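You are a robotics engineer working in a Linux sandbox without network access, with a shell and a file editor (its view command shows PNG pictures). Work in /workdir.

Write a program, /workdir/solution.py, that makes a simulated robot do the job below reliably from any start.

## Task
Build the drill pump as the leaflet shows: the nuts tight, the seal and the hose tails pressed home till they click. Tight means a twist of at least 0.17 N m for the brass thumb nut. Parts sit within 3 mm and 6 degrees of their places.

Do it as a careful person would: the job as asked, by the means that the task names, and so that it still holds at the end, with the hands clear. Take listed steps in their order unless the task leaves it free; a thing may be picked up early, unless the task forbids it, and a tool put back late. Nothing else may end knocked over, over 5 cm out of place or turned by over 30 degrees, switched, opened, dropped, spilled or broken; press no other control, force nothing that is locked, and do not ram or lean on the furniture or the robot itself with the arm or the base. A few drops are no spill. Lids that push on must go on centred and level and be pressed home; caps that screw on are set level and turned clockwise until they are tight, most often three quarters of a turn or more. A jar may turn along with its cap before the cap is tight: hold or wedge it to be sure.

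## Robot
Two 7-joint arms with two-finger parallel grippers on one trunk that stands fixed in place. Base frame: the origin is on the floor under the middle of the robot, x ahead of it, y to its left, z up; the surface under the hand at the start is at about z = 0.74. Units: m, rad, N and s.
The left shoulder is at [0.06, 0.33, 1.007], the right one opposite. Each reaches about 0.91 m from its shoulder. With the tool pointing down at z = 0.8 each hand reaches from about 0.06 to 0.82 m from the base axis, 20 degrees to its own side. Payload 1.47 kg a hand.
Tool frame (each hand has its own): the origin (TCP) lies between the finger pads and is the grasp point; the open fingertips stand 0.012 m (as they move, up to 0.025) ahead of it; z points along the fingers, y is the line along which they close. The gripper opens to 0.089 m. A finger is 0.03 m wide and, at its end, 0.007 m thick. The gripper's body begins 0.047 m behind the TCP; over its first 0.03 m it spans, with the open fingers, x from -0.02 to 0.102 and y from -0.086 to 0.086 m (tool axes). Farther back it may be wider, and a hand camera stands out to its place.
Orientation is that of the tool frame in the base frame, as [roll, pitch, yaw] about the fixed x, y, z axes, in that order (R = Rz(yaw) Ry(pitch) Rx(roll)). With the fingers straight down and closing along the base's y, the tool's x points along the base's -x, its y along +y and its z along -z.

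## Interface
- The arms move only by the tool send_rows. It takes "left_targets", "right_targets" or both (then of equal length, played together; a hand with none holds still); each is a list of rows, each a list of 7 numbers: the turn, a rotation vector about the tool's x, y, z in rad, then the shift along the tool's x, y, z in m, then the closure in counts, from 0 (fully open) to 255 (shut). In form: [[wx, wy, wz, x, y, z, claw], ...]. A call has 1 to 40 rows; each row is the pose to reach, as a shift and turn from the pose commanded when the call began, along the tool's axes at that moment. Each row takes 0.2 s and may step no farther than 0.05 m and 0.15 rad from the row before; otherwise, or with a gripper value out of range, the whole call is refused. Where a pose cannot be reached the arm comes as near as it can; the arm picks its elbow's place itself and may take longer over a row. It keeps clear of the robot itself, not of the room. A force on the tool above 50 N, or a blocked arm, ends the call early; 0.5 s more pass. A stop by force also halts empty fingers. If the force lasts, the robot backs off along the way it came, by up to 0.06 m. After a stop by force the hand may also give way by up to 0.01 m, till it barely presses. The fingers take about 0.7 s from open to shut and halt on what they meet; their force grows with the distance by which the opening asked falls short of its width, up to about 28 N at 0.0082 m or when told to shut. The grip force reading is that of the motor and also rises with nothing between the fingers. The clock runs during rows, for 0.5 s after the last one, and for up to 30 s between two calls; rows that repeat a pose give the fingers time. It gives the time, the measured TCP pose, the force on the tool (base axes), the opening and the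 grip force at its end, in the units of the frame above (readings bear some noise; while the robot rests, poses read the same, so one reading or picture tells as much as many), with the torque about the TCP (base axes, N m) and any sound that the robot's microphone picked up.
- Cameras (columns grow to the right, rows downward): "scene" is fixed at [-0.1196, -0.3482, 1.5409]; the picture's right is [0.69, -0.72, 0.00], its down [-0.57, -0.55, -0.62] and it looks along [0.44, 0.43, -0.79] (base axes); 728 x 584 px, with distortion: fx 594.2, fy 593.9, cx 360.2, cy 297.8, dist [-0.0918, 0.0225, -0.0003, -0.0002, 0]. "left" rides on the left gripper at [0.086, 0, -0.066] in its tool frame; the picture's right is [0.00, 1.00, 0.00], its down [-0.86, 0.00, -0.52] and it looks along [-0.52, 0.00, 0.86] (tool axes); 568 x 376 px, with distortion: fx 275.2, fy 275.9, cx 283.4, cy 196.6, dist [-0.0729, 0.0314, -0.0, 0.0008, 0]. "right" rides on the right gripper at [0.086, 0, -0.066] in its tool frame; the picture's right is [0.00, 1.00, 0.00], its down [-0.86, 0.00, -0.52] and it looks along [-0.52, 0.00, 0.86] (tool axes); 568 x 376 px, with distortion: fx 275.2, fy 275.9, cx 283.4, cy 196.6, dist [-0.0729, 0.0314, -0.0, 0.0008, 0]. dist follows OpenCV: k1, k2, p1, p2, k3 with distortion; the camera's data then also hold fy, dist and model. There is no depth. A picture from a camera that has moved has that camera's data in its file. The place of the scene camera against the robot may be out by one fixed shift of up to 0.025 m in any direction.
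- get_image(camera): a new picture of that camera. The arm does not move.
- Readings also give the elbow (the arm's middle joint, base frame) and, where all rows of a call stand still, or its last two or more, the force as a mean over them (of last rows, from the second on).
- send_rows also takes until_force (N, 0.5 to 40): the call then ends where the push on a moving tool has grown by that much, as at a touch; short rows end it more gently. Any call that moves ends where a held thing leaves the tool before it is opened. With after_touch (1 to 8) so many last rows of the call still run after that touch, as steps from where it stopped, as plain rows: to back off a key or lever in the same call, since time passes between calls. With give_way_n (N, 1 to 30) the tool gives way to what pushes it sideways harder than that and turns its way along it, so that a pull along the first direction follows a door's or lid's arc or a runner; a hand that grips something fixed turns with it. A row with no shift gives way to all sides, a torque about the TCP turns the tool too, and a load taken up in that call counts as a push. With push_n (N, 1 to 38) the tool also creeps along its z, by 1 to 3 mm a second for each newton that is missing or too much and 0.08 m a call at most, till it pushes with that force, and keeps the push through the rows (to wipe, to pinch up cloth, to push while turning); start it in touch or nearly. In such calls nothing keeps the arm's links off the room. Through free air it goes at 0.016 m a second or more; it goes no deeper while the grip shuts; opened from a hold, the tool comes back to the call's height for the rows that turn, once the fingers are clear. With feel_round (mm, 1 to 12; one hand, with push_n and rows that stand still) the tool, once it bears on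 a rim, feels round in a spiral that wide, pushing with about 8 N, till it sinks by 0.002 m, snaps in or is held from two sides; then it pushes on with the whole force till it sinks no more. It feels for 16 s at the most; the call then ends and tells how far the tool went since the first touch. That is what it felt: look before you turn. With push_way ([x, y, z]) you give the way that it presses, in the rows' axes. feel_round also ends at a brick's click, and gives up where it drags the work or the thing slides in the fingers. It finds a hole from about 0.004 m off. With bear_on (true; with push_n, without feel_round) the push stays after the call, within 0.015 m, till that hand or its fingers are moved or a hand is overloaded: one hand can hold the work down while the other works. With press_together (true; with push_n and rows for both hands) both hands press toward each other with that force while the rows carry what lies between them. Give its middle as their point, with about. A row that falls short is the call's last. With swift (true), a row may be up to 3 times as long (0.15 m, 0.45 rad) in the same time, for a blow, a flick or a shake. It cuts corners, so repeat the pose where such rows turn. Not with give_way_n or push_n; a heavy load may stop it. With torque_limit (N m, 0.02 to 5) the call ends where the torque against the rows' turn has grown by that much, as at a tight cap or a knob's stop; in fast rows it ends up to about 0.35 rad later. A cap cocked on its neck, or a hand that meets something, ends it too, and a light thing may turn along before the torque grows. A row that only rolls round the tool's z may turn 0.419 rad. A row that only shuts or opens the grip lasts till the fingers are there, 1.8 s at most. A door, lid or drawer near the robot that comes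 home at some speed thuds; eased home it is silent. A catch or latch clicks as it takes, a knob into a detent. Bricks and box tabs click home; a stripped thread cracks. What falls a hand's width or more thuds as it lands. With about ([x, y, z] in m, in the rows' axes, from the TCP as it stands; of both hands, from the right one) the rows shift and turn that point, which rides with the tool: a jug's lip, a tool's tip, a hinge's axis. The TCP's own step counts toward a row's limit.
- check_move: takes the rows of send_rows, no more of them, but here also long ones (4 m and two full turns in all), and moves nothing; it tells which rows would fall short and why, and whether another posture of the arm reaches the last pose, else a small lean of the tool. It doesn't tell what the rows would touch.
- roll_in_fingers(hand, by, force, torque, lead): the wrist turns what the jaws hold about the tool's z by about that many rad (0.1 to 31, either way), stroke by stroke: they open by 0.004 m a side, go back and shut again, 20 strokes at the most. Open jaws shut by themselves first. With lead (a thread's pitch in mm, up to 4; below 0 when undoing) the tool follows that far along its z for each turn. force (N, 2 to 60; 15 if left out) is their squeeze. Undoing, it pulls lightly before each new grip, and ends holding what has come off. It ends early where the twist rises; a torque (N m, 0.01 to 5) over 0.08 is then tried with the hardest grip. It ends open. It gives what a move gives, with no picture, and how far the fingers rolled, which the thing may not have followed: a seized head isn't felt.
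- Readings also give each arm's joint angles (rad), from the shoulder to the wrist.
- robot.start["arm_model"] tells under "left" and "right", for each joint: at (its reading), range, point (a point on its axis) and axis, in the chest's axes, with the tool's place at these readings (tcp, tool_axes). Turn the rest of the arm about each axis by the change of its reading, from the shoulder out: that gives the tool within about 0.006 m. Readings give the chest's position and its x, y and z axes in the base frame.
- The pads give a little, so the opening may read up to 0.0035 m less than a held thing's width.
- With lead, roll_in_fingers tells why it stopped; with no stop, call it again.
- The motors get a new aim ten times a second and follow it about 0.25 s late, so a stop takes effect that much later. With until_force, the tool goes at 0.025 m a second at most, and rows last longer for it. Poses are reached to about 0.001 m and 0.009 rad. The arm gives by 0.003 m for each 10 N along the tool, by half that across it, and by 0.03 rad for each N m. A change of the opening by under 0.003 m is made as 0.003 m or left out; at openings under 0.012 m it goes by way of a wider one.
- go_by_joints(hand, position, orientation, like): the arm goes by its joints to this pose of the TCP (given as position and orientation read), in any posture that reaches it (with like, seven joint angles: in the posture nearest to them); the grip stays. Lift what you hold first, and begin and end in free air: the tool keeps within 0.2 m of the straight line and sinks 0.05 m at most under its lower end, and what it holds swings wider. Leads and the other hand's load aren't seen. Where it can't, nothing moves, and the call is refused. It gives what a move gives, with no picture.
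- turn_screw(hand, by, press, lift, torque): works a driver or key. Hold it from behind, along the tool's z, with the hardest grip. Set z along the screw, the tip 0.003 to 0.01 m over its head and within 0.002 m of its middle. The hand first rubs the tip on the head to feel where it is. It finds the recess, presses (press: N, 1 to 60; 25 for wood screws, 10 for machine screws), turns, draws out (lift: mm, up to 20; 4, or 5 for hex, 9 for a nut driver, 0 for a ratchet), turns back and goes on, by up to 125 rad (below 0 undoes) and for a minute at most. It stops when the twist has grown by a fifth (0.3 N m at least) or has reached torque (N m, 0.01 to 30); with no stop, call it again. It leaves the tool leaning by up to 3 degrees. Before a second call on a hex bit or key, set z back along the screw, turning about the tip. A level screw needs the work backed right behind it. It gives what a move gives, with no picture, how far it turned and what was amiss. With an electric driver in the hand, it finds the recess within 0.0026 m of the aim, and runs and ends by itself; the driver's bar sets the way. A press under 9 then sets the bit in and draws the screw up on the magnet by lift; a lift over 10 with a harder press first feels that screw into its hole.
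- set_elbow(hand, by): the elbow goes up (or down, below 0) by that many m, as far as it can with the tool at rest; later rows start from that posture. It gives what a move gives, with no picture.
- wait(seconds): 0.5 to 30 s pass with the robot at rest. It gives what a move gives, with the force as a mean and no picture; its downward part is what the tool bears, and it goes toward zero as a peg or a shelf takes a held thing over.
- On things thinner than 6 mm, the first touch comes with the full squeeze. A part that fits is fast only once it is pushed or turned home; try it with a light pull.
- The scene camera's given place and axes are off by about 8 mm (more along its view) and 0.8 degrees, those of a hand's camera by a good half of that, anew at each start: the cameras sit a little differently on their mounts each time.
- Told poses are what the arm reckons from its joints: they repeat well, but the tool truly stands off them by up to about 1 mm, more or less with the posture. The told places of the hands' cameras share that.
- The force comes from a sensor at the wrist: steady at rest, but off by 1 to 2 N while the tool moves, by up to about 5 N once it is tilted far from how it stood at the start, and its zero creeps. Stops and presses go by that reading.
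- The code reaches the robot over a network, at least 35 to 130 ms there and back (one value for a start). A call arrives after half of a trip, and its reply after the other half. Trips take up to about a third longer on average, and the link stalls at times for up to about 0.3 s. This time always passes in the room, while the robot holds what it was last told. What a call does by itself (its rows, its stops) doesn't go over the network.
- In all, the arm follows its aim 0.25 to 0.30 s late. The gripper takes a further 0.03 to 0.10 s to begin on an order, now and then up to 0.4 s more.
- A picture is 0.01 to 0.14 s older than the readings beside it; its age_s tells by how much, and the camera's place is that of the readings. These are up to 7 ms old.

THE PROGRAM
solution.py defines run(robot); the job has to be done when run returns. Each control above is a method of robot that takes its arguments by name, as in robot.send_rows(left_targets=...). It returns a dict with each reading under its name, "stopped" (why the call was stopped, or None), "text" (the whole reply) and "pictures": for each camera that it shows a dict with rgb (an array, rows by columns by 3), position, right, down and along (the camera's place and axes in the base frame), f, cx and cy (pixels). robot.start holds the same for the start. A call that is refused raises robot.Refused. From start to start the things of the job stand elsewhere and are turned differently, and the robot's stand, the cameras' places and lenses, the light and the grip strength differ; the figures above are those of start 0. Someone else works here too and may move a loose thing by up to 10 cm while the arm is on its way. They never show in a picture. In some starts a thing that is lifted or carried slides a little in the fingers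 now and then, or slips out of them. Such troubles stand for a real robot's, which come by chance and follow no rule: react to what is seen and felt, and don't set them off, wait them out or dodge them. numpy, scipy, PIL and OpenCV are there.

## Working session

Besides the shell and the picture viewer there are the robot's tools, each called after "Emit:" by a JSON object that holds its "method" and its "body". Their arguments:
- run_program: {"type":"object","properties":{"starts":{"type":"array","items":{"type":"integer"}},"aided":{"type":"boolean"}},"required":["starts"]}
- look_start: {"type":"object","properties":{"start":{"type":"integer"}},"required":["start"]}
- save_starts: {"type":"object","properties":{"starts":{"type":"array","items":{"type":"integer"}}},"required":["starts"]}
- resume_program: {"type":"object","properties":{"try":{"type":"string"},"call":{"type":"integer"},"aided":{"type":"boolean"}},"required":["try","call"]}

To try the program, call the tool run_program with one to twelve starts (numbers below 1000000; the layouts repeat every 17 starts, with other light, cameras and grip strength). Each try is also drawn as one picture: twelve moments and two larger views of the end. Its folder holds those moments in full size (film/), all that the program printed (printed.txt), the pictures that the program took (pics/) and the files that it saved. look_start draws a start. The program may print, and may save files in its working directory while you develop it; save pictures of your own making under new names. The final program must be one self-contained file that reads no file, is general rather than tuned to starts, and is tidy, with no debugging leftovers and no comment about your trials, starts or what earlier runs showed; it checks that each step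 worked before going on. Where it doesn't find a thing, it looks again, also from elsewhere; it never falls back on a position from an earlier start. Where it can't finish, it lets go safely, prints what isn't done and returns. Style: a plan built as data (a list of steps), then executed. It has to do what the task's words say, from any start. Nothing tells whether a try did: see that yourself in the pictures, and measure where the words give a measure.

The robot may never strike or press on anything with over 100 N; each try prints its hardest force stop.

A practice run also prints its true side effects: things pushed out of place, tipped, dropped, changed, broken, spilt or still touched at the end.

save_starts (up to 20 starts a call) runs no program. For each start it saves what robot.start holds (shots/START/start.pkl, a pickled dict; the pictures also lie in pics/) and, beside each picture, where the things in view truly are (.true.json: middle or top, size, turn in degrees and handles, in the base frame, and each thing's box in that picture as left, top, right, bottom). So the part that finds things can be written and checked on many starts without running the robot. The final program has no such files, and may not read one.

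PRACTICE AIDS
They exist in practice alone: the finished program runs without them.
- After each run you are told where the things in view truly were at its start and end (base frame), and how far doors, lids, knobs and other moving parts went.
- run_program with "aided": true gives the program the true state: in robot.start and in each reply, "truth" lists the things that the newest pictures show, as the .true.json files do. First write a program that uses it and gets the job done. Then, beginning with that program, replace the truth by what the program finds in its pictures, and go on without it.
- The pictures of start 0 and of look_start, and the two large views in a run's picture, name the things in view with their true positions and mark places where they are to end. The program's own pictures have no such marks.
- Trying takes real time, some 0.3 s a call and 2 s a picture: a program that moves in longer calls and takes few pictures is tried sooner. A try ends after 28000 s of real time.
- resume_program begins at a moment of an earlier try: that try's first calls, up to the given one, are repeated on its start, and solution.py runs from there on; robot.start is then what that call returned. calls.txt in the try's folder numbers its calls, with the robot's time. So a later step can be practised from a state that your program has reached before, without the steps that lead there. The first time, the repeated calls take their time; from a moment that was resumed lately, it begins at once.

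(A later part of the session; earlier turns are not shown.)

```bash
cd /workdir; cat src/00_head* src/30_arm* src/40_parts*
```

```text
"""Builds the drill pump: rotor, vanes, gasket, cover, nuts, seal, hose tails.

Lengths are in mm, poses are 4 x 4 matrices in the base frame.  Things are found
by fitting the outlines of their models to the pictures of the hand cameras.
"""
from collections import namedtuple
from contextlib import suppress
from functools import cached_property, lru_cache
from itertools import islice, product
from operator import attrgetter

import cv2
import numpy as np
from numpy.linalg import inv, norm
from scipy import ndimage
from scipy.spatial.transform import Rotation

X, Y, Z = np.eye(3)


class Trouble(Exception):
    """Something did not work, but may at another try."""


# ---------------------------------------------------------------- poses

def frame(rotation=np.eye(3), position=(0, 0, 0)):
    pose = np.eye(4)
    pose[:3, :3], pose[:3, 3] = rotation, position
    return pose


def shift(x=0.0, y=0.0, z=0.0):
    return frame(position=(x, y, z))


def rotation_by(vector):
    return Rotation.from_rotvec(vector).as_matrix()


def rotation_vector(matrix):
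    return Rotation.from_matrix(matrix[..., :3, :3]).as_rotvec()


def turn(axis, degrees):
    return frame(rotation_by(axis * np.radians(degrees)))


def about(point, motion):
    """A motion about the origin, made about a point instead."""
    return shift(*point) @ motion @ shift(*-np.array(point))


def squared_up(matrix):
    """The rotation nearest to a matrix of rounded readings."""
    return Rotation.from_matrix(np.array(matrix)).as_matrix()


def placed(pose, points):
    """Points of a pose's own frame in the outer frame; takes a stack of poses too."""
    return points @ np.swapaxes(pose[..., :3, :3], -1, -2) + pose[..., None, :3, 3]


def unit(vectors):
    return vectors / (norm(vectors, axis=-1, keepdims=True) + 1e-12)


def polar(radius, degrees):
    return radius * np.cos(np.radians(degrees)), radius * np.sin(np.radians(degrees))


def angle_between(a, b):
    return np.degrees(np.arccos(np.clip(np.sum(a * b, axis=-1), -1, 1)))


def swing(a, b):
    """The shortest rotation vector that takes direction a to direction b."""
    return unit(np.cross(a, b)) * np.radians(angle_between(a, b))


def pointing(yaw, lean=0.0):
    """The tool pointing down, its camera towards the robot at yaw 0 and lowered by a lean above 0."""
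    return turn(Z, yaw) @ turn(Y, 180 - lean)


# ---------------------------------------------------------------- arms

class Chain:
    """The joint model of one arm.  Its third joint is kept at zero, with the elbow up."""

    FREE = [0, 1, 3, 4, 5]

    def __init__(self, start, hand):
        model, chest = start["arm_model"][hand], np.array(start["chest position"])
        self.rest, self.limits = np.array(model["at"]), np.array(model["range"])
        self.points = 1000 * (np.array(model["point"]) + chest)
        self.axes = unit(np.array(model["axis"]))
        self.tool = frame(squared_up(model["tool_axes"]).T, 1000 * (np.array(model["tcp"]) + chest))
        self.shoulder = self.points[0]

    def forward(self, angles):
        """Tool poses, and the joints' places and axes, for a stack of postures."""
        rotation, offset = np.eye(3), np.zeros((len(angles), 3))
        points, axes = [], []
        for point, axis, change in zip(self.points, self.axes, (angles - self.rest).T):
            points.append(rotation @ point + offset)
            rotation = rotation @ rotation_by(change[:, None] * axis)
            axes.append(rotation @ axis)
            offset = points[-1] - rotation @ point
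        moved = np.tile(np.eye(4), (len(angles), 1, 1))
        moved[:, :3, :3], moved[:, :3, 3] = rotation, offset
        return moved @ self.tool, np.stack(points, 1), np.stack(axes, 1)

    def solve(self, poses):
        """Postures for a stack of tool poses, and their room to the joint limits (below 0: out of reach)."""
        angles = np.tile([0, 0, 0, 2.0, 0, 1.15, 0], (len(poses), 1))
        wrist = poses[:, :3, 3] - 150 * poses[:, :3, 2] - self.shoulder
        angles[:, 0] = self.axes[0, 2] * np.arctan2(wrist[:, 1], wrist[:, 0])
        for _ in range(16):
            tool, points, axes = self.forward(angles)
            error = np.hstack([poses[:, :3, 3] - tool[:, :3, 3], 300 * (poses[:, :3, 2] - tool[:, :3, 2])])
            slopes = np.concatenate([np.cross(axes, tool[:, None, :3, 3] - points),
                                     300 * np.cross(axes, tool[:, None, :3, 2])], 2)[:, self.FREE]
            step = np.linalg.solve(slopes @ slopes.transpose(0, 2, 1) + 50 * np.eye(5),
                                   slopes @ error[..., None])[..., 0]
            angles[:, self.FREE] += step / np.maximum(1, 2 * abs(step).max(1, keepdims=True))
        angles[:, 6] = np.sum(axes[:, 6] * rotation_vector(poses @ inv(tool)), 1)
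        room = np.minimum(angles - self.limits[:, 0], self.limits[:, 1] - angles).min(1)
        return angles, np.where(norm(error, axis=1) < 2, room, -1)


class Arm:
    """One arm with its gripper and camera.  Its rows start from the pose last read."""

    ROW_SHIFT, ROW_TURN = 35.0, 0.13

    def __init__(self, robot, hand):
        self.robot, self.hand = robot, hand
        self.side = 1 if hand == "left" else -1
        self.chain = Chain(robot.start, hand)
        self.mount = np.eye(4)          # the camera's true pose in its told frame
        self.white_balance = np.ones(3)
        self.clicks = 0
        self.read(robot.start)
        self.opening = WIDEST

    def read(self, reply):
        self.reply = reply
        self.pose = frame(Rotation.from_euler("xyz", reply[self.hand + "_orientation"]).as_matrix(),
                          1000 * np.array(reply[self.hand + "_position"]))
        self.width = 1000 * reply[self.hand + "_gripper_width"]
        self.clicks += any(word in str(reply.get("heard")) for word in ("snap", "click"))

    def call(self, control, **arguments):
        try:
            self.read(control(**arguments))
        except self.robot.Refused as refusal:
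            raise Trouble(f"the {self.hand} arm was refused: {refusal}") from refusal

    def look(self):
        return View(self.robot.get_image(camera=self.hand)["pictures"][self.hand], self)

    def rows(self, *waypoints, stride=ROW_SHIFT):
        """Poses, a row apart, along the straight ways from the first waypoint to the last."""
        rows = []
        for start, end in zip(waypoints, waypoints[1:]):
            way, spin = end[:3, 3] - start[:3, 3], rotation_vector(inv(start) @ end)
            count = int(max(norm(way) / stride, norm(spin) / self.ROW_TURN)) + 1
            rows += [frame(start[:3, :3] @ rotation_by(spin * share), start[:3, 3] + way * share)
                     for share in np.arange(1, count + 1) / count]
        return rows

    def targets(self, poses):
        steps = inv(self.pose) @ np.array(poses)
        turns = rotation_vector(steps)
        for before, after in zip(turns, turns[1:]):
            if norm(after - before) > np.pi:        # on past half a turn
                after -= 2 * np.pi * unit(after)
        claw = int(np.clip(round((WIDEST - self.opening) / 0.3486), 0, 255))
        return {self.hand + "_targets": [row + [claw] for row in np.hstack([turns, steps[:, :3, 3] / 1000]).tolist()]}

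    def reaches(self, poses):
        """Whether the robot expects to get through the poses."""
        some = [poses[k] for k in np.unique(np.linspace(0, len(poses) - 1, 40).round().astype(int))]
        try:
            return "every row" in self.robot.check_move(**self.targets(some))["text"]
        except self.robot.Refused:
            return True

    def follow(self, poses, **options):
        """Plays the poses as rows; tells whether it got to the last one."""
        while poses:
            turned = norm(rotation_vector(inv(self.pose) @ np.array(poses[:40])), axis=1)
            count = np.argmax(np.r_[turned, np.pi] > 2.8)
            part, poses = poses[:count], poses[count:]
            self.call(self.robot.send_rows, **self.targets(part), **options)
            if self.reply["stopped"] or norm(self.pose[:3, 3] - part[-1][:3, 3]) > 12:
                return False
        return True

    def travel(self, rows):
        """Goes through free air and comes to rest."""
        if not self.follow(rows + rows[-1:] * 2):
            raise Trouble(f"the {self.hand} arm did not get through: {self.reply['stopped'] or 'out of reach'}")

    def go(self, pose):
        """Goes a short way, to within half a millimetre."""
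        for _ in range(3):
            error = inv(pose) @ self.pose
            if norm(error[:3, 3]) > 0.4 or norm(rotation_vector(error)) > 0.006:
                self.travel(self.rows(self.pose, pose))

    def go_over(self, pose):
        self.go(shift(z=self.pose[2, 3] - pose[2, 3]) @ pose)

    def rise(self, height):
        """Goes straight up to a height, also after a call that ends early."""
        goal = shift(z=height - self.pose[2, 3]) @ self.pose
        for _ in range(2):
            if self.pose[2, 3] < height - 5:
                self.follow(self.rows(self.pose, goal, goal, stride=15))

    def feel(self, pose, force, stride=5.0):
        """Goes slowly straight to a pose; tells whether it got there without meeting the force."""
        return self.follow(self.rows(self.pose, pose, stride=stride), until_force=force)

    def bear_down(self, **options):
        """Pushes straight down with 8 N for a moment."""
        self.follow([self.pose] * 4, push_n=8, push_way=(-Z @ self.pose[:3, :3]).tolist(), **options)

    def set_opening(self, opening):
        if opening != self.opening:
            self.opening = opening
            self.follow([self.pose])

    def roll(self, torque):
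        """Screws down what is between the fingers; tells whether the twist rose to the torque."""
        self.call(self.robot.roll_in_fingers, hand=self.hand, by=31, force=15, torque=torque, lead=1)
        self.opening = self.width
        return "rose to the torque" in self.reply["text"]

    def swing_to(self, pose):
        """Goes by its joints, from high up to a pose high up."""
        angles, _ = self.chain.solve(pose[None])
        self.call(self.robot.go_by_joints, hand=self.hand, position=(pose[:3, 3] / 1000).tolist(),
                  orientation=Rotation.from_matrix(pose[:3, :3]).as_euler("xyz").tolist(), like=angles[0].tolist())
        if self.reply["stopped"] or norm(self.pose[:3, 3] - pose[:3, 3]) > 12:
            raise Trouble(f"the {self.hand} arm did not get through: {self.reply['stopped']}")


# ---------------------------------------------------------------- parts

ROUND = 24                          # the number of spins that are tried with a round part
LEANS = range(-135, 136, 15)
SIDES = (0, -6, 6, -11, 11)


class Hold:
    """Grips on one place of a part: a line along its z, from low to high, that lies between the pads.

    On a thin part the fingertips go deeper by up to a dip, until they touch what it lies on.
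    """

    def __init__(self, width, low, high, point, yaws=(0,), leans=LEANS, sides=SIDES, dip=0.0, price=0.0):
        self.width, self.opening, self.dip = width, width + 8, dip
        self.line = np.linspace((*point[:2], low), (*point[:2], high), 21)
        self.ways = [(shift(*point) @ pointing(yaw, lean) @ shift(-side, 0, depth - fingertips(width)),
                      price + 0.5 * (lean / 45) ** 2 + abs(side) / 15)
                     for yaw, lean, side, depth in product(yaws, leans, sides, (0, 3, 6, 10))]

    def grips(self, shape, alikes):
        """Tool poses in the part's frame (ways, turns that leave the part alike), and each way's cost."""
        tip, length = fingertips(self.width), norm(self.line[-1] - self.line[0])
        ends, _ = gripper_points(self.width + 4, self.opening)
        poses, costs = [], []
        for pose, cost in self.ways:
            x, _, z = placed(inv(pose), self.line).T
            contact = length * np.mean((abs(x) < 15) & (z < tip + 0.01) & (z > tip - 35))
            if contact > min(5.0, 0.4 * length) and not shape.holds(placed(pose, ends), 0.8).any():
                poses.append(alikes @ pose)
                costs.append(cost + 1.5 * min(length, 20) / contact)
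        return np.array(poses), np.array(costs)


class Kind:
    """A kind of part: how it looks and may lie, how it is gripped, and how it goes into its seat.

    It is alike after 1 / folds of a turn.  Entry is its height over the seat when it meets the
    last rim on its way down, and release the height from which it is left to sink.
    """

    def __init__(self, name, count, shape, colour, folds, lies, holds=(), entry=0.0, release=1.0, rests=(),
                 is_reversible=False):
        self.name, self.count, self.shape, self.colour, self.folds = name, count, shape, colour, folds
        self.entry, self.release = entry, release
        self.lies = [resting(shape, attitude) for attitude in lies]
        self.rests = [np.eye(4)] + [resting(shape, turn(Z, yaw) @ attitude)
                                    for attitude in rests for yaw in range(-135, 136, 45)]
        ends = [np.eye(4)] + [about(shape.middle, turn(X, 180))] * is_reversible
        self.alikes = np.array([turn(Z, 360 * k / folds) @ end for end in ends for k in range(folds)])
        self.grips = {hold: hold.grips(shape, self.alikes) for hold in holds}

    def nearest_alike(self, pose, other):
        """The pose, turned as near to another as the symmetry allows."""
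        if self.folds == ROUND:
            return pose @ turn(Z, np.degrees(rotation_vector(inv(pose) @ other)[2]))
        return min(pose @ self.alikes, key=lambda alike: norm(alike[:3, :3] - other[:3, :3]))


class Part(Thing):
    def __init__(self, kind, pose):
        super().__init__(kind.shape, pose)
        self.kind, self.merit = kind, 0.0


BODY_KIND = Kind("pump body", 1, BODY, blue, 1, attitudes([0], range(0, 360, 6)))
ROTOR_KIND = Kind("rotor", 1, ROTOR, brass, 4, attitudes([0, 18, 38], [0, 30, 60]) + attitudes([90]),
                  [Hold(10.0, 35, 78, (0, 0, 55), range(0, 90, 15), range(-60, 61, 15), [0]),
                   Hold(56.0, 7, 33, (0, 0, 20), [45], sides=[0], price=5)], entry=7)
VANE_KIND = Kind("vane", 4, VANE, dark, 2,
                 [turn(Z, yaw) @ side for yaw in range(0, 180, 15) for side in (np.eye(4), turn(X, 90), turn(Y, 90))],
                 [Hold(5.0, 0, 24, (0, 0, 20), sides=[-3]),
                  Hold(18.0, 0, 24, (0, 2.5, 18.7), [90, 270], sides=[-11, 0, 11], dip=3)],
                 entry=24, release=12, rests=[turn(X, 90)], is_reversible=True)
GASKET_KIND = Kind("gasket", 1, GASKET, red, 3,
                   attitudes([0], range(0, 120, 8)) + attitudes([12], range(0, 120, 20)),
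                   [Hold(10.6, 0, 3, (-37.3, 0, 1.5), [90, 270], [0], [0], dip=5)], entry=24, release=5)
COVER_KIND = Kind("cover", 1, COVER, pale, 3,
                  attitudes([0], range(0, 120, 8)) + attitudes([13], range(0, 120, 20)),
                  [Hold(27.0, 7, 22, (0, 0, 15), range(0, 120, 15), range(-30, 31, 15), [0])], entry=21)
NUT_KIND = Kind("thumb nut", 3, NUT, brass, ROUND, attitudes([0, 33, 90, 180]),
                [Hold(24.0, 7, 18, (0, 0, 12.5))], entry=8, rests=[turn(Y, 90)])
SEAL_KIND = Kind("seal", 1, SEAL, dark, ROUND, attitudes([0, 33, 90, 180]),
                 [Hold(34.0, 0, 13, (0, 0, 8))], entry=7, rests=[turn(Y, 90)])
TAIL_KIND = Kind("hose tail", 2, TAIL, green, ROUND, attitudes([0, 90, 103]),
                 [Hold(13.4, 25, 50, (0, 0, 39)), Hold(24.6, 12, 25, (0, 0, 18.5), price=5)],
                 entry=10, rests=[turn(Y, 90)])
KINDS = [ROTOR_KIND, COVER_KIND, GASKET_KIND, SEAL_KIND, TAIL_KIND, NUT_KIND, VANE_KIND]
```

```bash
cd /workdir; cat src/50_scene* src/60_planner*
```

```text
# ---------------------------------------------------------------- the scene

SURE, PLAUSIBLE = 0.55, 0.35        # merits of a fit


class Relief:
    """The height of whatever stands on the table, seen from straight above."""

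    CORNER, SIZE = np.array([-200, -900]), np.array([1300, 1800])

    def __init__(self, things, table):
        self.hulls = sorted((placed(thing.pose, hull) for thing in things for hull in thing.shape.hulls),
                            key=lambda hull: hull[:, 2].max())
        self.table, self.maps = table, {}

    def heights(self, points, margin):
        """The greatest height within the margin of each point."""
        if margin not in self.maps:
            self.maps[margin] = np.full(self.SIZE[::-1], self.table, np.float32)
            for hull in self.hulls:
                outline = cv2.convexHull(np.rint(hull[:, :2] - self.CORNER).astype(np.int32))
                cv2.fillConvexPoly(self.maps[margin], outline, hull[:, 2].max())
                cv2.polylines(self.maps[margin], [outline], True, hull[:, 2].max(), max(1, 2 * margin))
        cells = np.clip(points[..., :2] - self.CORNER + 0.5, 0, self.SIZE - 1).astype(int)
        return self.maps[margin][cells[..., 1], cells[..., 0]]

    def lack(self, poses, points, margin):
        """How far each pose has to rise for its points to be over everything within the margin."""
        points = placed(poses, points)
        return (self.heights(points, margin) - points[..., 2]).max(-1)


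def upright(thing, pose):
    """The pose without its tilt; the thing's middle stays."""
    return about(Thing(thing.shape, pose).middle, frame(rotation_by(swing(pose[:3, 2], Z)))) @ pose


def volume(middle, x_span, y_span, heights, step):
    """A grid of points about a middle: heights, rows, columns."""
    axes = heights, np.arange(-y_span, y_span + 1, step), np.arange(-x_span, x_span + 1, step)
    return middle + np.stack(np.meshgrid(*axes, indexing="ij")[::-1], -1)


class Scene:
    """Where the board, the pump body and the parts are thought to be."""

    def __init__(self, arms):
        self.arms = arms
        self.shoulders = [Thing(SHOULDER, shift(*arm.chain.shoulder)) for arm in arms]
        self.board = self.body = self.surroundings = None
        self.loose, self.fitted = [], []
        self.rotor_turn = 0.0           # degrees, in the body

    @property
    def level(self):
        return self.board.pose[2, 3]

    def things(self, but=None):
        things = [self.board, self.body, self.surroundings] + self.loose + self.fitted
        return [thing for thing in things if thing is not but]

    def relief(self, but=None):
        return Relief(self.things(but) + self.shoulders, self.level + TABLE)

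    def showing(self, views, thing, others=None):
        """The nearest few views that have a thing in sight."""
        points = placed(thing.pose, thing.shape.corners[::5])
        views = [view for view in views if view.shows(points, others or self.things(but=thing)).mean() > 0.3]
        return sorted(views, key=lambda view: norm(view.pose[:3, 3] - thing.middle))[:4]

    def find_body(self, views, level):
        """Searches the table for the pump body; gives its pose or None."""
        grid = volume((500, 0, level), 300, 350, [20], 5)
        for x, y, _ in islice(likely_places(BODY_KIND, views, [], grid), 8):
            poses = [shift(x, y, level) @ pose for pose in BODY_KIND.lies]
            pose, merit = search(BODY_KIND, views[:3], self.fitted, poses, lattice(36, 3), slack(10, 10, 1, 10))
            if merit > 0.45:
                return upright(Thing(BODY, pose), shift(z=level - pose[2, 3]) @ pose)
        return None

    def set_up(self, body_pose):
        """Starts from the body and the board that it stands on."""
        self.body, self.board = Part(BODY_KIND, body_pose), Thing(BOARD, body_pose @ shift(-35))
        self.surroundings = Thing(SURROUNDINGS, self.board.pose)

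    def calibrate(self, views):
        """Fits the body, the board and the cameras' mounts together; tells whether that worked."""
        pair = [self.body, self.board]
        fit(pair, views, pair, (24, 20, 16, 12, 10, 8, 6, 4, 3, 2, 1.5, 1.5), slack(20, 5, 1, 5), cameras=self.arms)
        if min(agreement(thing, views, pair) for thing in pair) < 0.45:
            return False
        level = (self.body.pose[2, 3] + self.board.pose[2, 3]) / 2
        for thing in pair:
            thing.pose = upright(thing, shift(z=level - thing.pose[2, 3]) @ thing.pose)
        self.surroundings.pose = self.board.pose
        points = placed(self.board.pose, volume(0, 150, 270, [0], 15).reshape(-1, 3))
        for arm in self.arms:
            colours = [view.at(view.image, view.pixels(points[view.shows(points, pair)]))
                       for view in views if view.arm is arm]
            arm.white_balance = BOARD_COLOUR / np.median(np.vstack(colours), 0)
        return True

    def fit_board(self, view):
        fit([self.board], [view], self.things(), (4, 3, 2, 1.5), slack(1, 0.01, 0.01, 0.1))

    def move_body(self, pose):
        change = pose @ inv(self.body.pose)
        for part in [self.body] + self.fitted:
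            part.pose = change @ part.pose

    def slot_of(self, part, pose):
        """The slot of the rack in which a vane of this pose stands, or None."""
        return next((slot for slot in self.board.pose @ RACK if part.kind is VANE_KIND
                     and norm(slot[:3, 3] - pose[:3, 3]) < 5 and angle_between(pose[:3, 2], Z) < 12), None)

    def settled(self, part):
        """The part's pose without the slight tilt or the slight gap to its support that a fit leaves."""
        pose = max(part.pose @ part.kind.alikes[::part.kind.folds], key=lambda pose: pose[2, 2])
        if angle_between(pose[:3, 2], Z) < 7:
            pose = upright(part, pose)
        if self.slot_of(part, pose) is not None:
            return VANE_KIND.nearest_alike(self.slot_of(part, pose), pose)
        gaps = self.level + np.array([TABLE, 0, RAILS]) - placed(pose, part.shape.corners)[:, 2].min()
        return shift(z=gaps[abs(gaps) < 2.5].sum()) @ pose

    def confirm(self, part, views, held=(), least=PLAUSIBLE):
        """Fits a part anew near its pose; tells whether it is still there."""
        start = self.settled(part)
        tilt = 0.1 if angle_between(start[:3, 2], Z) < 1 else 3
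        pose, part.merit = start, 0.0
        for span, spins in ((2, range(-1, 2)), (8, range(-9, 10, 3))):
            poses = [about(part.middle, turn(Z, spin)) @ start for spin in spins]
            if part.merit < 0.62:
                found = search(part.kind, views, self.things(but=part) + list(held), poses, lattice(span, 1),
                               slack(3, 0.5, tilt, 3))
                pose, part.merit = max((pose, part.merit), found, key=lambda result: result[1])
        if part.merit < least:
            return False
        if part is self.body:
            self.move_body(pose)
        else:
            part.pose = self.settled(Part(part.kind, pose))
        return True

    def fit_rotor(self, views, held=()):
        """Measures how far the rotor has turned in the body."""
        rotor, seat = self.fitted[0], self.body.pose @ ROTOR_SEAT
        poses = [seat @ turn(Z, self.rotor_turn + spin) for spin in range(-42, 43, 3)]
        pose, _ = search(ROTOR_KIND, views, self.things(but=rotor) + list(held), poses, lattice(1, 1),
                         slack(1, 0.1, 0.1, 3))
        self.rotor_turn = np.degrees(rotation_vector(inv(seat) @ pose)[2])
        rotor.pose = seat @ turn(Z, self.rotor_turn)

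    def fitted_at(self, kind, seat):
        return next((part for part in self.fitted
                     if part.kind is kind and norm(part.pose[:2, 3] - seat[:2, 3]) < 8), None)

    def check_seat(self, kind, seat, views):
        """Notes whether the pictures show a part down in its seat, and gives it if so."""
        self.fitted = [part for part in self.fitted if part is not self.fitted_at(kind, seat)]
        part = Part(kind, seat)
        if kind is VANE_KIND:       # down in its slot it has a grey top, and does not hide the rotor behind it
            top, behind = (placed(seat, stretch(*ends)[:, :3]) for ends in (((-6, 0, 24), (7, 0, 24)),
                                                                            ((-12.3, -3, 24), (-12.3, 3, 24))))
            votes = [view.share(grey, top) > 0.5 and view.share(grey, behind) < 0.5 for view in views
                     if view.shows(np.vstack([top, behind]), self.things()).all()]
            is_seated = sum(votes) > len(votes) / 2
        else:
            heights = np.arange(-THREAD - 1 if kind is NUT_KIND else -2, kind.entry + 8)
            pose, merit = search(kind, self.showing(views, part) or views[:1], self.things(), [seat],
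                                 lattice(0, 1, heights), slack(0.4, 2, 2, 1))
            height = pose[2, 3] - seat[2, 3]
            is_seated = merit > 0.25 and height < 2.8 and angle_between(pose[:3, 2], Z) < 5
            part.pose = shift(z=height if height < -1.5 and kind is NUT_KIND else 0) @ seat
        if is_seated:
            self.loose = [other for other in self.loose if self.is_new(other, [part])]
            self.fitted.append(part)
        return part if is_seated else None

    def missing(self, kind):
        return kind.count - sum(part.kind is kind for part in self.loose + self.fitted)

    @staticmethod
    def is_new(part, known):
        return all(norm(part.middle - other.middle) > 10 for other in known)

    def locate(self, kind, spot, views, others, span):
        """The best fit of a part about a spot, however it lies and on whatever."""
        supports = Relief([self.board, self.body] + self.fitted, self.level + TABLE)
        heights = supports.heights(spot + lattice(span + 8, 4), 0)
        floors = np.arange(max(heights.min() - 9, supports.table), heights.max() + 2, 4)
        part = Part(kind, shift(*spot[:2], np.median(heights)))
        views = self.showing(views, part, others)
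        if views:
            poses = [shift(*spot[:2], floors.mean()) @ pose for pose in kind.lies]
            part.pose, part.merit = search(kind, views, others, poses, lattice(span, 2, floors - floors.mean()),
                                           slack(10, 5, 15, 15))
        if kind.folds != ROUND and part.merit > 0.2:
            poses = [part.pose @ turn(Z, spin) for spin in range(0, 360 // kind.folds, 5)]
            part.pose, part.merit = search(kind, views, others, poses, lattice(2, 1), slack(5, 5, 10, 5))
        part.pose = self.settled(part)
        return part

    def look_closely(self, part, view):
        """Fits a loose part to a picture from near by; tells whether it is there, or close to there."""
        self.confirm(part, [view], least=0.15)
        if self.slot_of(part, part.pose) is not None:       # the rack's slot blurs a vane's outline
            return part.merit > 0.15
        if part.merit < SURE:
            other = self.locate(part.kind, part.middle, [view], self.things(but=part), 24)
            if other.merit > part.merit + 0.05 and self.is_new(other, set(self.loose + self.fitted) - {part}):
                part.pose, part.merit = other.pose, other.merit
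        return part.merit > PLAUSIBLE

    def find(self, kind, views, tries):
        """Searches the views for the parts of a kind that are not accounted for."""
        missing = self.missing(kind)
        alike = [part for part in self.loose + self.fitted if part.kind.colour is kind.colour]
        grid = placed(self.board.pose, volume((40, 0, 0), 240, 330, [8, 30, 55], 3))
        found = []
        for spot in islice(likely_places(kind, views, alike, grid), tries if missing else 0):
            part = self.locate(kind, spot, views, self.things(), max(12, 0.65 * kind.shape.radius))
            if part.merit > PLAUSIBLE and self.is_new(part, found + alike):
                found.append(part)
            if sum(part.merit > SURE for part in found) >= missing:
                break
        self.loose += sorted(found, key=lambda part: -part.merit)[:missing]

    def find_pump(self, views):
        """Brings the body's pose up to date, and sets new views right by it and the board."""
        near = self.showing(views, self.body)
        if near and not self.confirm(self.body, near):
            pose = self.find_body(near, self.level)
            if pose is not None:
                self.move_body(pose)
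        for view in views:
            fit([self.body, self.board], [view], self.things(), (5, 4, 3, 2, 1.5), slack(*[1e-4] * 4),
                cameras=[view], camera_doubt=slack(0.7, 0.7, 0.1, 0.1))

    def take_stock(self, views, tries):
        """Brings the loose parts up to date."""
        for part in list(self.loose):
            near = self.showing(views, part)
            if near and not (part.merit > SURE and self.confirm(part, near)):
                self.loose.remove(part)
        for slot in RACK:
            vane = Part(VANE_KIND, self.board.pose @ slot)
            near = self.showing(views, vane)
            if near and self.missing(VANE_KIND) and self.is_new(vane, self.loose) and self.confirm(vane, near):
                self.loose.append(vane)
        for kind in KINDS:
            self.find(kind, views, tries)


# ---------------------------------------------------------------- planning motions

Move = namedtuple("Move", "cost part arm hold grip goal is_final")      # grip: the tool in the part's frame
Push = namedtuple("Push", "cost arm first last")
cost_of = attrgetter("cost")

HEADROOM, CRUISE = 15.0, 75.0       # under the hand and its load on the way: over any thing, over the table


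def arm_strain(arm, poses, relief, in_passing=False):
    """How awkward each tool pose is for an arm (infinite where it cannot be had), and its postures."""
    angles, room = arm.chain.solve(poses)
    wrist = arm.chain.forward(angles)[1][:, 5:]
    room = np.minimum(room, angles[:, 3] - 0.6)         # a straight elbow or wrist is a limit too
    if not in_passing:
        room = np.minimum(room, np.minimum(angles[:, 5], 1.8 - abs(angles[:, 4])))
    apart = norm(abs(wrist[..., :2]) - abs(arm.chain.shoulder[:2]), axis=-1).min(1)      # from either shoulder
    possible = (room > 0.03) & (apart > 165) if in_passing else (room > 0.25) & (apart > 185)
    possible &= relief.heights(wrist[:, 0], 65) < wrist[:, 0, 2] - 65
    return np.where(possible, 0.4 / np.maximum(room, 0.1) + ramp(apart, 240, 185), np.inf), angles


def hand_strain(poses, relief, narrow, wide):
    """How tight a spot each tool pose is for the hand (infinite where it cannot come down to it)."""
    ends, rest = gripper_points(narrow, wide)
    strain = np.zeros(len(poses))
    for points, margin, under, price in ((ends, 0, 1.2, np.inf), (rest, 8, 5, np.inf), (ends, 1, 1.2, 6.0),
                                         (ends, 3, 1.2, 1.5), (ends, 6, 2.5, 0.5), (rest, 18, 12, 1.0)):
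        free = np.isfinite(strain)
        strain[free] += np.where(relief.lack(poses[free], points, margin) > -under, price, 0)
    return strain


def way_across(arm, relief, start, goal, points):
    """Rows that rise, cross over everything and end clear above the goal; None where there are none."""
    way, tip = goal[:3, 3] - start[:3, 3], swing(start[:3, 2], goal[:3, 2])
    twist = rotation_vector(inv(frame(rotation_by(tip)) @ start) @ goal)[2]
    for spin in (twist, twist - 2 * np.pi * np.sign(twist)):
        count = 3 + 3 * int(max(norm(way) / arm.ROW_SHIFT, np.hypot(norm(tip), spin) / arm.ROW_TURN))
        poses = np.array([frame(rotation_by(share * tip) @ start[:3, :3] @ rotation_by(share * spin * Z),
                                start[:3, 3] + share * way) for share in np.linspace(0, 1, count + 1)])
        clear = poses[:, 2, 3] + relief.lack(poses, points, 10) + HEADROOM
        end = shift(z=max(0, clear[-1] - goal[2, 3])) @ goal
        if norm(way[:2]) > 20:
            clear = np.maximum(clear, poses[:, 2, 3] - placed(poses, points)[..., 2].min(1) + relief.table + CRUISE)
        clear = ndimage.maximum_filter1d(np.maximum(clear, poses[:, 2, 3]), 13)
        poses[:, 2, 3] = np.minimum(np.maximum.accumulate(clear), np.maximum.accumulate(clear[::-1])[::-1])
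        strain, angles = arm_strain(arm, poses, relief, in_passing=True)
        if np.isfinite(strain).all() and abs(np.diff(angles, axis=0)).max() < 0.5:
            return arm.rows(start, poses[0], *poses[::3], poses[-1], end)
    return None


class Planner:
    """Chooses the arm and the grip for a part among everything else."""

    def __init__(self, scene, part, arm_at_work, shunned):
        self.scene, self.part, self.arm_at_work, self.shunned = scene, part, arm_at_work, shunned
        self.relief = scene.relief(but=part)

    def strains(self, poses, narrow, wide):
        """For each arm, the strain of each tool pose of an array."""
        flat = poses.reshape(-1, 4, 4)
        tilt, roll = angle_between(flat[:, :3, 2], -Z), np.degrees(np.arcsin(abs(flat[:, 2, 1]).clip(0, 1)))
        common = np.where((tilt < 68) & (roll < 22), (tilt / 45) ** 2 + (roll / 10) ** 2, np.inf)
        fair = np.isfinite(common)
        common[fair] += hand_strain(flat[fair], self.relief, narrow, wide)
        fair = np.isfinite(common)
        strains = {arm: common + 0.4 * (arm is not self.arm_at_work) for arm in self.scene.arms}
        if fair.any():
            target = flat[fair, :3, 3].mean(0)
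            eyes = placed(flat[fair], CAMERA[None])[:, 0] + 35 * Z
            hidden = self.scene.surroundings.hides(target - 15 * Z, eyes, 5)
            for arm, strain in strains.items():
                strain[fair] += arm_strain(arm, flat[fair], self.relief)[0] + 2 * hidden
        for arm, pose in self.shunned:
            if arm in strains:
                alike = (norm(flat[:, :3, 3] - pose[:3, 3], axis=1) < 30) & (
                    norm(flat[:, :3, :3] - pose[:3, :3], axis=(1, 2)) < 0.55)
                strains[arm] += 3 * alike
        return {arm: strain.reshape(poses.shape[:-2]) for arm, strain in strains.items()}

    def grip_strains(self, pose):
        """The part's pose with its y level, if it is round, and the strains of all grips on it there."""
        if self.part.kind.folds == ROUND and abs(pose[2, 2]) < 0.99:
            pose = pose @ turn(Z, np.degrees(np.arctan2(pose[2, 1], pose[2, 0])))
        return pose, {hold: self.strains(pose @ grips, round(hold.width), round(hold.opening))
                      for hold, (grips, _) in self.part.kind.grips.items()}

    def cheapest(self, start, goal, is_final=False):
        """The best move between two results of grip_strains."""
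        (start, picks), (goal, drops) = start, goal
        moves = []
        for (hold, (grips, costs)), arm in product(self.part.kind.grips.items(), self.scene.arms):
            pick, drop = picks[hold][arm], drops[hold][arm]
            totals = costs + pick.min(1) + drop.min(1)
            way = totals.argmin()
            grip = inv(self.part.pose) @ start @ grips[way, pick[way].argmin()]
            end = goal @ grips[way, drop[way].argmin()] @ inv(grip)
            moves.append(Move(totals[way], self.part, arm, hold, grip, end, is_final))
        return min(moves, key=cost_of)

    def free_spots(self):
        """The few least crowded places on the board, near the body first."""
        spots = placed(self.scene.board.pose, volume(0, 130, 255, [0], 15).reshape(-1, 3))
        costs = norm(spots - self.scene.body.pose[:3, 3], axis=1) / 200
        for margin, price in ((-10, 10), (0, 10), (10, 10), (25, 1), (45, 1)):
            costs += price * (self.relief.heights(spots, int(self.part.shape.radius) + margin) > self.scene.level + 2)
        found = []
        while not found or len(found) < 3 and costs.min() < 10:
            found.append(spots[costs.argmin()])
            costs[norm(spots - found[-1], axis=1) < 120] = np.inf
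        return found

    def rests(self):
        """Poses in which the part can be laid down on the way."""
        return [shift(*spot) @ shift(z=1) @ pose for spot in self.free_spots() for pose in self.part.kind.rests]

    def move_into(self, seat):
        end = self.grip_strains(seat @ shift(z=self.part.kind.release))
        return self.cheapest(self.grip_strains(self.part.pose), end, is_final=True)

    def move_towards(self, seat):
        """The move to a place from which, gripped anew, the part gets to the seat in one or two more."""
        start = self.grip_strains(self.part.pose)
        end = self.grip_strains(seat @ shift(z=self.part.kind.release))
        rests = [self.grip_strains(pose) for pose in self.rests()]
        lasts = [self.cheapest(rest, end).cost for rest in rests]
        moves = []
        for rest, last in zip(rests, lasts):
            onward = min(last, *(self.cheapest(rest, other).cost + more + 2 for other, more in zip(rests, lasts)))
            for gap in (0, 10):         # where a finger is in the way, the part sinks the last bit by itself
                move = self.cheapest(start, self.grip_strains(shift(z=gap) @ rest[0]) if gap else rest)
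                moves.append(move._replace(cost=move.cost + onward + gap))
        return min(moves, key=cost_of)

    def push(self):
        """The push with shut fingers that leaves the most ways to grip the part."""
        part, points = self.part, skin(self.part.shape.solids, 4)
        outline = placed(part.pose, points)
        pushes = [Push(np.inf, None, None, None)]
        for bearing in range(0, 360, 20):
            way = np.r_[polar(1.0, bearing), 0]
            slid = np.array([shift(*length * way) @ part.pose for length in (10, 20, 30)])
            before, after = abs(placed(inv(self.scene.board.pose), part.middle + [0 * way, 30 * way])[:, :2])
            if self.relief.lack(slid, points, 0).max() > 2 or (after > np.maximum(before + 6, (150, 275))).any():
                continue
            behind = part.middle + way * ((outline - part.middle) @ way).min() - 19 * way
            behind[2] = outline[:, 2].min() + 2.5 + fingertips(0)
            poses = np.array([[shift(*behind + length * way) @ pointing(bearing + yaw) for length in (0, 14, 28, 42)]
                              for yaw in (0, 90, 180, 270)])
            grips = sum(np.isfinite(strain).sum() for strains in self.grip_strains(slid[-1])[1].values()
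                        for strain in strains.values())
            for arm, strains in self.strains(poses, 0, 0).items():
                pushes += [Push(strain.max() - 2 * np.log(grips + 0.01), arm, way[0], way[-1])
                           for strain, way in zip(strains, poses)]
        return min(pushes, key=cost_of)

    def way_down(self, move):
        """The move of a part that is already held to a free place."""
        goals = np.vstack([rest @ self.part.kind.alikes for rest in self.rests()])
        strains = self.strains(goals @ move.grip, round(move.hold.width), round(move.hold.opening))[move.arm]
        return move._replace(cost=strains.min(), goal=goals[strains.argmin()], is_final=False)

    def stance(self, height, narrow, wide):
        """The arm, and its upright tool pose in the part's frame, with the fingertips at a height on the part."""
        poses = np.array([shift(z=height + fingertips(narrow)) @ pointing(yaw) for yaw in range(0, 360, 15)])
        arm, strain = min(self.strains(self.part.pose @ poses, narrow, wide).items(), key=lambda item: item[1].min())
        if not np.isfinite(strain.min()):
            raise Trouble(f"the {self.part.kind.name} cannot be reached from above")
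        return arm, poses[strain.argmin()]


def next_move(planners, seat):
    """The best move of one of some like parts towards a seat."""
    move = min((planner.move_into(seat) for planner in planners), key=cost_of)
    if move.cost > (10 if move.part.kind.folds == ROUND else 20):
        move = min(move, *(planner.move_towards(seat) for planner in planners), key=cost_of)
    return move
```

```bash
cd /workdir; cat src/70_job*
```

```text
# ---------------------------------------------------------------- the job

Step = namedtuple("Step", "words action kind seat", defaults=[None] * 2)        # seat: in the body's frame

BOARD_LEVEL, HIGH = 752.0, 1020.0
HOVER = 55.0                        # over a grip, for a picture
TIGHT = 0.25                        # N m

# Views, as the spot looked at (y towards the arm's own side), the distance, and the tool's yaw and lean.
OVERVIEWS = [(460, 0, 430, 180, -31), (400, 120, 400, 180, -20), (400, -120, 400, 180, -20)]
SURVEY = [(0, 0, 280, 180, 0), (-35, 120, 310, 270, -8), (-35, 140, 300, 90, -31), (0, 0, 280, 90, 0),
          (-35, 60, 300, 15, -5)]


def viewing(target, distance, yaw, lean):
    """The tool pose from which the hand's camera looks at a target."""
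    pose = pointing(yaw, lean)
    return shift(*target - pose[:3, :3] @ (CAMERA + distance * SIGHT)) @ pose


def heading(pose):
    """The yaw of a tool pose."""
    return np.degrees(np.arctan2(-pose[0, 1], pose[1, 1]))


class Job:
    """The two arms at work, one at a time; the other waits at its side."""

    def __init__(self, robot):
        self.arms = [Arm(robot, hand) for hand in ("left", "right")]
        self.scene = Scene(self.arms)
        self.arm = self.arms[1]
        self.move = None                # the move of the part in the fingers
        self.shunned = []               # arms and tool poses that did not work

    # ------------------------------------------------------------ getting about

    def points(self):
        """Points of the hand and its load, in the tool's frame."""
        width = round(self.arm.width)
        load = [placed(inv(self.move.grip), skin(self.move.part.shape.solids, 8))] if self.move else []
        return np.vstack([*gripper_points(width, width), *load])

    def way_to(self, pose):
        rows = way_across(self.arm, self.scene.relief(), self.arm.pose, pose, self.points())
        if rows is None or not self.arm.reaches(rows):
            self.shunned.append((self.arm, pose))
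            raise Trouble(f"the {self.arm.hand} arm has no way to its goal")
        return rows

    def swing(self, pose):
        """Goes by the joints to a pose high up, if need be upright first."""
        self.arm.rise(BOARD_LEVEL + 165)
        try:
            self.arm.swing_to(pose)
        except Trouble:
            self.arm.swing_to(shift(*pose[:3, 3]) @ pointing(heading(pose)))
            self.arm.go(pose)

    def over_board(self, yaw):
        return shift(*self.scene.board.pose[:2, 3] + (0, 60 * self.arm.side), HIGH) @ pointing(yaw)

    def park(self, step=None):
        if self.scene.board and self.arm.pose[2, 3] < BOARD_LEVEL + 165:
            self.arm.travel(self.way_to(self.over_board(heading(self.arm.pose))))
        self.swing(shift(120, 760 * self.arm.side, HIGH) @ pointing(-90 * self.arm.side))

    def take_over(self, arm):
        if arm is not self.arm:
            self.park()
            self.arm = arm

    def approach(self, arm, pose, opening):
        """Brings a hand over a pose, its fingers set to an opening."""
        is_parked = arm is not self.arm
        self.take_over(arm)
        if is_parked:
            self.swing(self.over_board(heading(pose)))
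        arm.set_opening(opening)
        arm.travel(self.way_to(shift(z=HOVER) @ pose))

    # ------------------------------------------------------------ looking

    def views_about(self, arm, spot, wanted):
        """Pictures with the fingers wide open; a view that the arm cannot get to is left out."""
        self.take_over(arm)
        arm.rise(BOARD_LEVEL + 165)
        arm.set_opening(WIDEST)
        views = []
        for x, y, distance, yaw, lean in wanted:
            with suppress(Trouble):
                self.swing(viewing(np.add(spot, (x, y * arm.side, 0)), distance, yaw * arm.side, lean))
                views.append(arm.look())
        return views

    def survey(self, spot):
        arms = sorted(self.arms, key=lambda arm: arm is not self.arm)
        return [view for arm in arms for view in self.views_about(arm, spot, SURVEY)]

    def get_bearings(self, step):
        scene = self.scene
        for overview in OVERVIEWS:
            views = self.views_about(self.arms[0], (0, 0, BOARD_LEVEL), [overview])
            pose = scene.find_body(views, BOARD_LEVEL) if views else None
            if pose is not None:
                scene.set_up(pose)
                views += self.survey(pose[:3, 3])
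                if scene.calibrate(views):
                    scene.find_pump(views)
                    scene.take_stock(views, 12)
                    return
        scene.board = None
        raise Trouble("the pump body is not in sight")

    def look_again(self, step, attempt):
        """Surveys the board anew, each time from somewhat elsewhere."""
        scene = self.scene
        views = self.survey(scene.board.pose[:3, 3] + (35, 0, 0) + (*polar(min(70, 35 * attempt), 135 * attempt), 0))
        scene.find_pump(views)
        if step.kind is VANE_KIND:
            scene.fit_rotor(scene.showing(views, scene.body))
        if step.kind:
            scene.check_seat(step.kind, self.seat_of(step), views)
        scene.take_stock(views, 12 + 6 * attempt)

    def seat_of(self, step):
        return self.scene.body.pose @ turn(Z, self.scene.rotor_turn * (step.kind is VANE_KIND)) @ step.seat

    def find_seat(self, step, view, held):
        """Fits the pump to a picture from near by; gives the step's seat."""
        if not self.scene.confirm(self.scene.body, [view], held):
            raise Trouble("the pump body is not where it was")
        if step.kind is VANE_KIND:
            self.scene.fit_rotor([view], held)
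        return self.seat_of(step)

    def check_grip(self, view):
        """Notes if the held part has clearly slid down or turned between the pads."""
        part, tool = self.move.part, self.arm.pose
        slide = unit((Z - tool[2, :3]) * (1, 0, 1))
        axes = tool[:3, :3] @ np.transpose([np.cross(Y, slide), Y, slide])
        pads = (0, 0, fingertips(self.arm.width) - 6)

        def best(pitches):
            poses = [tool @ about(pads, turn(Y, pitch)) @ inv(self.move.grip) for pitch in pitches]
            return search(part.kind, [view], [], poses, np.outer(range(-8, 13), axes[:, 2]),
                          slack(0.2, 0.5, 0.3, 0.3), axes)

        slid, turned = best([0]), best(range(-24, 25, 4))
        pose, part.merit = turned if turned[1] > slid[1] + 0.12 else slid
        part.pose = tool @ inv(self.move.grip)
        if part.merit > 0.3 and part.kind is not VANE_KIND and norm(pose[:3, 3] - part.pose[:3, 3]) > 1.5:
            self.move, part.pose = self.move._replace(grip=inv(pose) @ tool), pose

    def check_hold(self):
        if abs(self.arm.width - self.move.hold.width) > 2.5:
            raise Trouble(f"the {self.move.part.kind.name} has slipped")

    # ------------------------------------------------------------ handling

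    def pick(self, move):
        """Grips a part and lifts it; tells whether it did, and not if the part lies otherwise than planned."""
        arm, part, hold = move.arm, move.part, move.hold
        planned = part.pose @ move.grip
        self.approach(arm, planned, hold.opening)
        view = arm.look()
        self.scene.fit_board(view)
        if not self.scene.look_closely(part, view):
            self.scene.loose.remove(part)
            raise Trouble(f"the {part.kind.name} is not where it was")
        pose = part.pose @ move.grip
        if norm(pose[:3, 3] - planned[:3, 3]) > 8 or norm(rotation_vector(inv(pose) @ planned)) > 0.2:
            return False
        ends, _ = gripper_points(round(hold.width), round(hold.opening))
        pose = shift(z=np.clip(self.scene.relief(but=part).lack(pose, ends, 0) + 1, 0, 2)) @ pose
        arm.go_over(pose)
        if arm.feel(shift(z=3) @ pose, 5):
            arm.feel(shift(z=-hold.dip) @ pose, 3, stride=1.5)
        if arm.pose[2, 3] - pose[2, 3] > 1.5:
            self.shunned.append((arm, planned))
            raise Trouble(f"the fingers met something beside the {part.kind.name}")
        arm.set_opening(0)
        if abs(arm.width - hold.width) > 2.5:
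            self.shunned.append((arm, planned))
            raise Trouble(f"the fingers did not get the {part.kind.name}")
        self.scene.loose.remove(part)
        self.move = move._replace(grip=inv(part.pose) @ arm.pose)
        arm.travel(arm.rows(arm.pose, shift(z=30) @ arm.pose, stride=8))
        return True

    def push_free(self, push):
        self.approach(push.arm, push.first, 0)
        self.arm.go_over(push.first)
        if self.arm.feel(push.first, 4):
            self.arm.feel(push.last, 8)
        self.shunned.append((push.arm, push.first))

    def carry(self):
        """Takes the held part to a place over its goal."""
        self.arm.travel(self.way_to(shift(z=20) @ self.move.goal @ self.move.grip))
        self.check_hold()

    def let_go(self):
        """Opens the fingers and draws them up; gives the part, at its last known pose."""
        part, arm = self.move.part, self.arm
        part.pose = arm.pose @ inv(self.move.grip)
        arm.set_opening(self.move.hold.opening)
        self.move = None
        arm.rise(arm.pose[2, 3] + HOVER)
        return part

    def lay_down(self):
        self.carry()
        self.check_grip(self.arm.look())
        pose = self.move.goal @ self.move.grip
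        self.arm.go_over(pose)
        self.arm.feel(shift(z=-1) @ pose, 3, stride=2.5)
        part = self.let_go()
        part.pose = shift(z=self.scene.relief().lack(part.pose, part.shape.corners, 0).clip(-12, 0)) @ part.pose
        self.scene.loose.append(part)

    def height_over(self, seat):
        self.check_hold()
        return (self.arm.pose @ inv(self.move.grip))[2, 3] - seat[2, 3]

    def insert(self, step):
        """Lowers the held part into its seat, until it can be left to sink."""
        arm, kind = self.arm, step.kind
        caught = kind.release + 0.4 * (kind.entry - kind.release)
        self.carry()
        hover = arm.pose
        for attempt in range(3):
            view = arm.look()
            self.check_grip(view)
            if attempt and self.move.part.merit < 0.2 and kind is not VANE_KIND:
                break
            seat = kind.nearest_alike(self.find_seat(step, view, [self.move.part]), self.move.goal)
            arm.go_over(seat @ self.move.grip)
            arm.feel(shift(z=kind.release) @ seat @ self.move.grip, 4, stride=2.5)
            if self.height_over(seat) > caught:
                arm.bear_down()
            if self.height_over(seat) > caught:
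                arm.bear_down(feel_round=3)
                self.check_grip(arm.look())
            if self.height_over(seat) < caught + 0.5:
                return
            arm.rise(hover[2, 3])
        self.shunned.append((arm, self.move.goal @ self.move.grip))
        raise Trouble(f"the {kind.name} does not go in")

    def straighten_rotor(self):
        """Turns the rotor square to the body, by the vane that is held in its slot."""
        angle, axis = self.scene.rotor_turn, self.scene.body.pose[:3, 3]
        if abs(angle) > 2.5:
            self.arm.follow([about(axis, turn(Z, -share * angle)) @ self.arm.pose
                             for share in np.linspace(0, 1, 2 + int(abs(angle) / 3))], until_force=8)

    def see_seated(self, step):
        """Takes a picture of the step's seat and gives the part in it."""
        view = self.arm.look()
        held = [Part(step.kind, self.seat_of(step))]
        part = self.scene.check_seat(step.kind, self.find_seat(step, view, held), [view])
        if part is None:
            raise Trouble(f"the {step.kind.name} is not down in its seat")
        return part

    def put_in(self, step):
        """Takes a part to its seat, by way of other places where it has to be gripped anew."""
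        scene, kind = self.scene, step.kind
        for _ in range(8):
            if scene.fitted_at(kind, self.seat_of(step)):
                return
            planners = [Planner(scene, part, self.arm, self.shunned) for part in scene.loose if part.kind is kind]
            if not planners:
                raise Trouble(f"no loose {kind.name} is in sight")
            move = next_move(planners, self.seat_of(step))
            if np.isinf(move.cost):
                push = min((planner.push() for planner in planners), key=cost_of)
                if np.isfinite(push.cost):
                    self.push_free(push)
                raise Trouble(f"the {kind.name} is hemmed in")
            if not self.pick(move):
                continue
            if move.is_final:
                self.insert(step)
                if kind is VANE_KIND:
                    self.straighten_rotor()
                self.let_go()
                self.see_seated(step)
            else:
                self.lay_down()
        raise Trouble(f"the {kind.name} cannot be brought to its seat")

    def stand_over(self, step, height, narrow, wide):
        """Brings the fingers over the part in the step's seat; gives their pose at a height on it."""
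        self.put_in(step)
        part = self.scene.fitted_at(step.kind, self.seat_of(step))
        arm, stance = Planner(self.scene, part, self.arm, self.shunned).stance(height, narrow, wide)
        self.approach(arm, part.pose @ stance, wide)
        pose = self.see_seated(step).pose @ stance
        arm.go_over(pose)
        return pose

    def tighten(self, step):
        pose, arm = self.stand_over(step, 6, 24, 32), self.arm
        if not arm.feel(pose, 5):
            raise Trouble("the fingers met something beside the nut")
        is_tight = any(arm.roll(TIGHT) for _ in range(5))
        arm.rise(pose[2, 3] + HOVER)
        if not is_tight:
            raise Trouble("the nut does not get tight")
        if self.see_seated(step).pose[2, 3] > self.seat_of(step)[2, 3] - THREAD + 2:
            raise Trouble("the nut is not down on the cover")

    def press(self, step):
        """Presses a part home with the fingertips, until it clicks."""
        opening = 17 if step.kind is SEAL_KIND else 0
        pose, arm = self.stand_over(step, step.kind.shape.corners[:, 2].max(), opening, opening), self.arm
        clicks = arm.clicks
        arm.feel(shift(z=2) @ pose, 5)
        for force in (26, 36):
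            if arm.clicks == clicks:
                arm.feel(shift(z=-20) @ pose, force, stride=1)
        arm.rise(pose[2, 3] + HOVER)
        if arm.clicks == clicks:
            raise Trouble(f"the {step.kind.name} does not click")

    # ------------------------------------------------------------ steps

    def free_hand(self):
        """Puts down what is still held, and lifts the open fingers clear."""
        arm = self.arm
        if self.move and arm.width > 2:
            self.move = Planner(self.scene, self.move.part, arm, []).way_down(self.move)
            with suppress(Trouble):
                self.lay_down()
        if self.move:
            self.let_go()
        elif arm.opening == 0 and arm.width > 2:
            arm.set_opening(arm.width + 8)
        arm.rise(BOARD_LEVEL + 165)

    def do(self, step):
        """Tries a step, with a new look round after each mishap; tells whether it got done."""
        self.shunned = []
        for attempt in range(10):
            try:
                if attempt and self.scene.board:
                    self.look_again(step, attempt - 1)
                step.action(self, step)
                return True
            except Trouble as trouble:
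                print(f"{step.words}: {trouble}")
                with suppress(Trouble):
                    self.free_hand()
        return False


def make_plan():
    def put(words, kind, seat):
        return Step(words, Job.put_in, kind, seat)

    plan = [Step("find the pump body and the parts", Job.get_bearings),
            put("set the rotor into the body", ROTOR_KIND, ROTOR_SEAT)]
    plan += [put(f"slide vane {k + 1} into its slot", VANE_KIND, turn(Z, 90 * k) @ shift(radius, 0, 16))
             for k, radius in enumerate((19.1, 19.8, 19.8, 19.8))]
    plan += [put("lay the gasket on", GASKET_KIND, shift(z=40)), put("set the cover on", COVER_KIND, shift(z=43))]
    for k, stud in enumerate(STUDS):
        nut = put(f"set nut {k + 1} on its stud", NUT_KIND, shift(*stud, 56))
        plan += [nut, nut._replace(words=f"tighten nut {k + 1}", action=Job.tighten)]
    seal = put("set the seal on the shaft", SEAL_KIND, shift(z=59))
    plan += [seal, seal._replace(words="press the seal home", action=Job.press)]
    for k, port in enumerate(PORTS):
        tail = put(f"set hose tail {k + 1} into its port", TAIL_KIND, shift(*port, 30))
        plan += [tail, tail._replace(words=f"press hose tail {k + 1} home", action=Job.press)]
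    return plan + [Step("take the hands away", Job.park)]


def run(robot):
    job, plan = Job(robot), make_plan()
    for number, step in enumerate(plan):
        if not job.do(step):
            with suppress(Trouble):
                job.park()
            print("Not done: " + "; ".join(step.words for step in plan[number:]) + ".")
            return
    print("The pump is built.")
```

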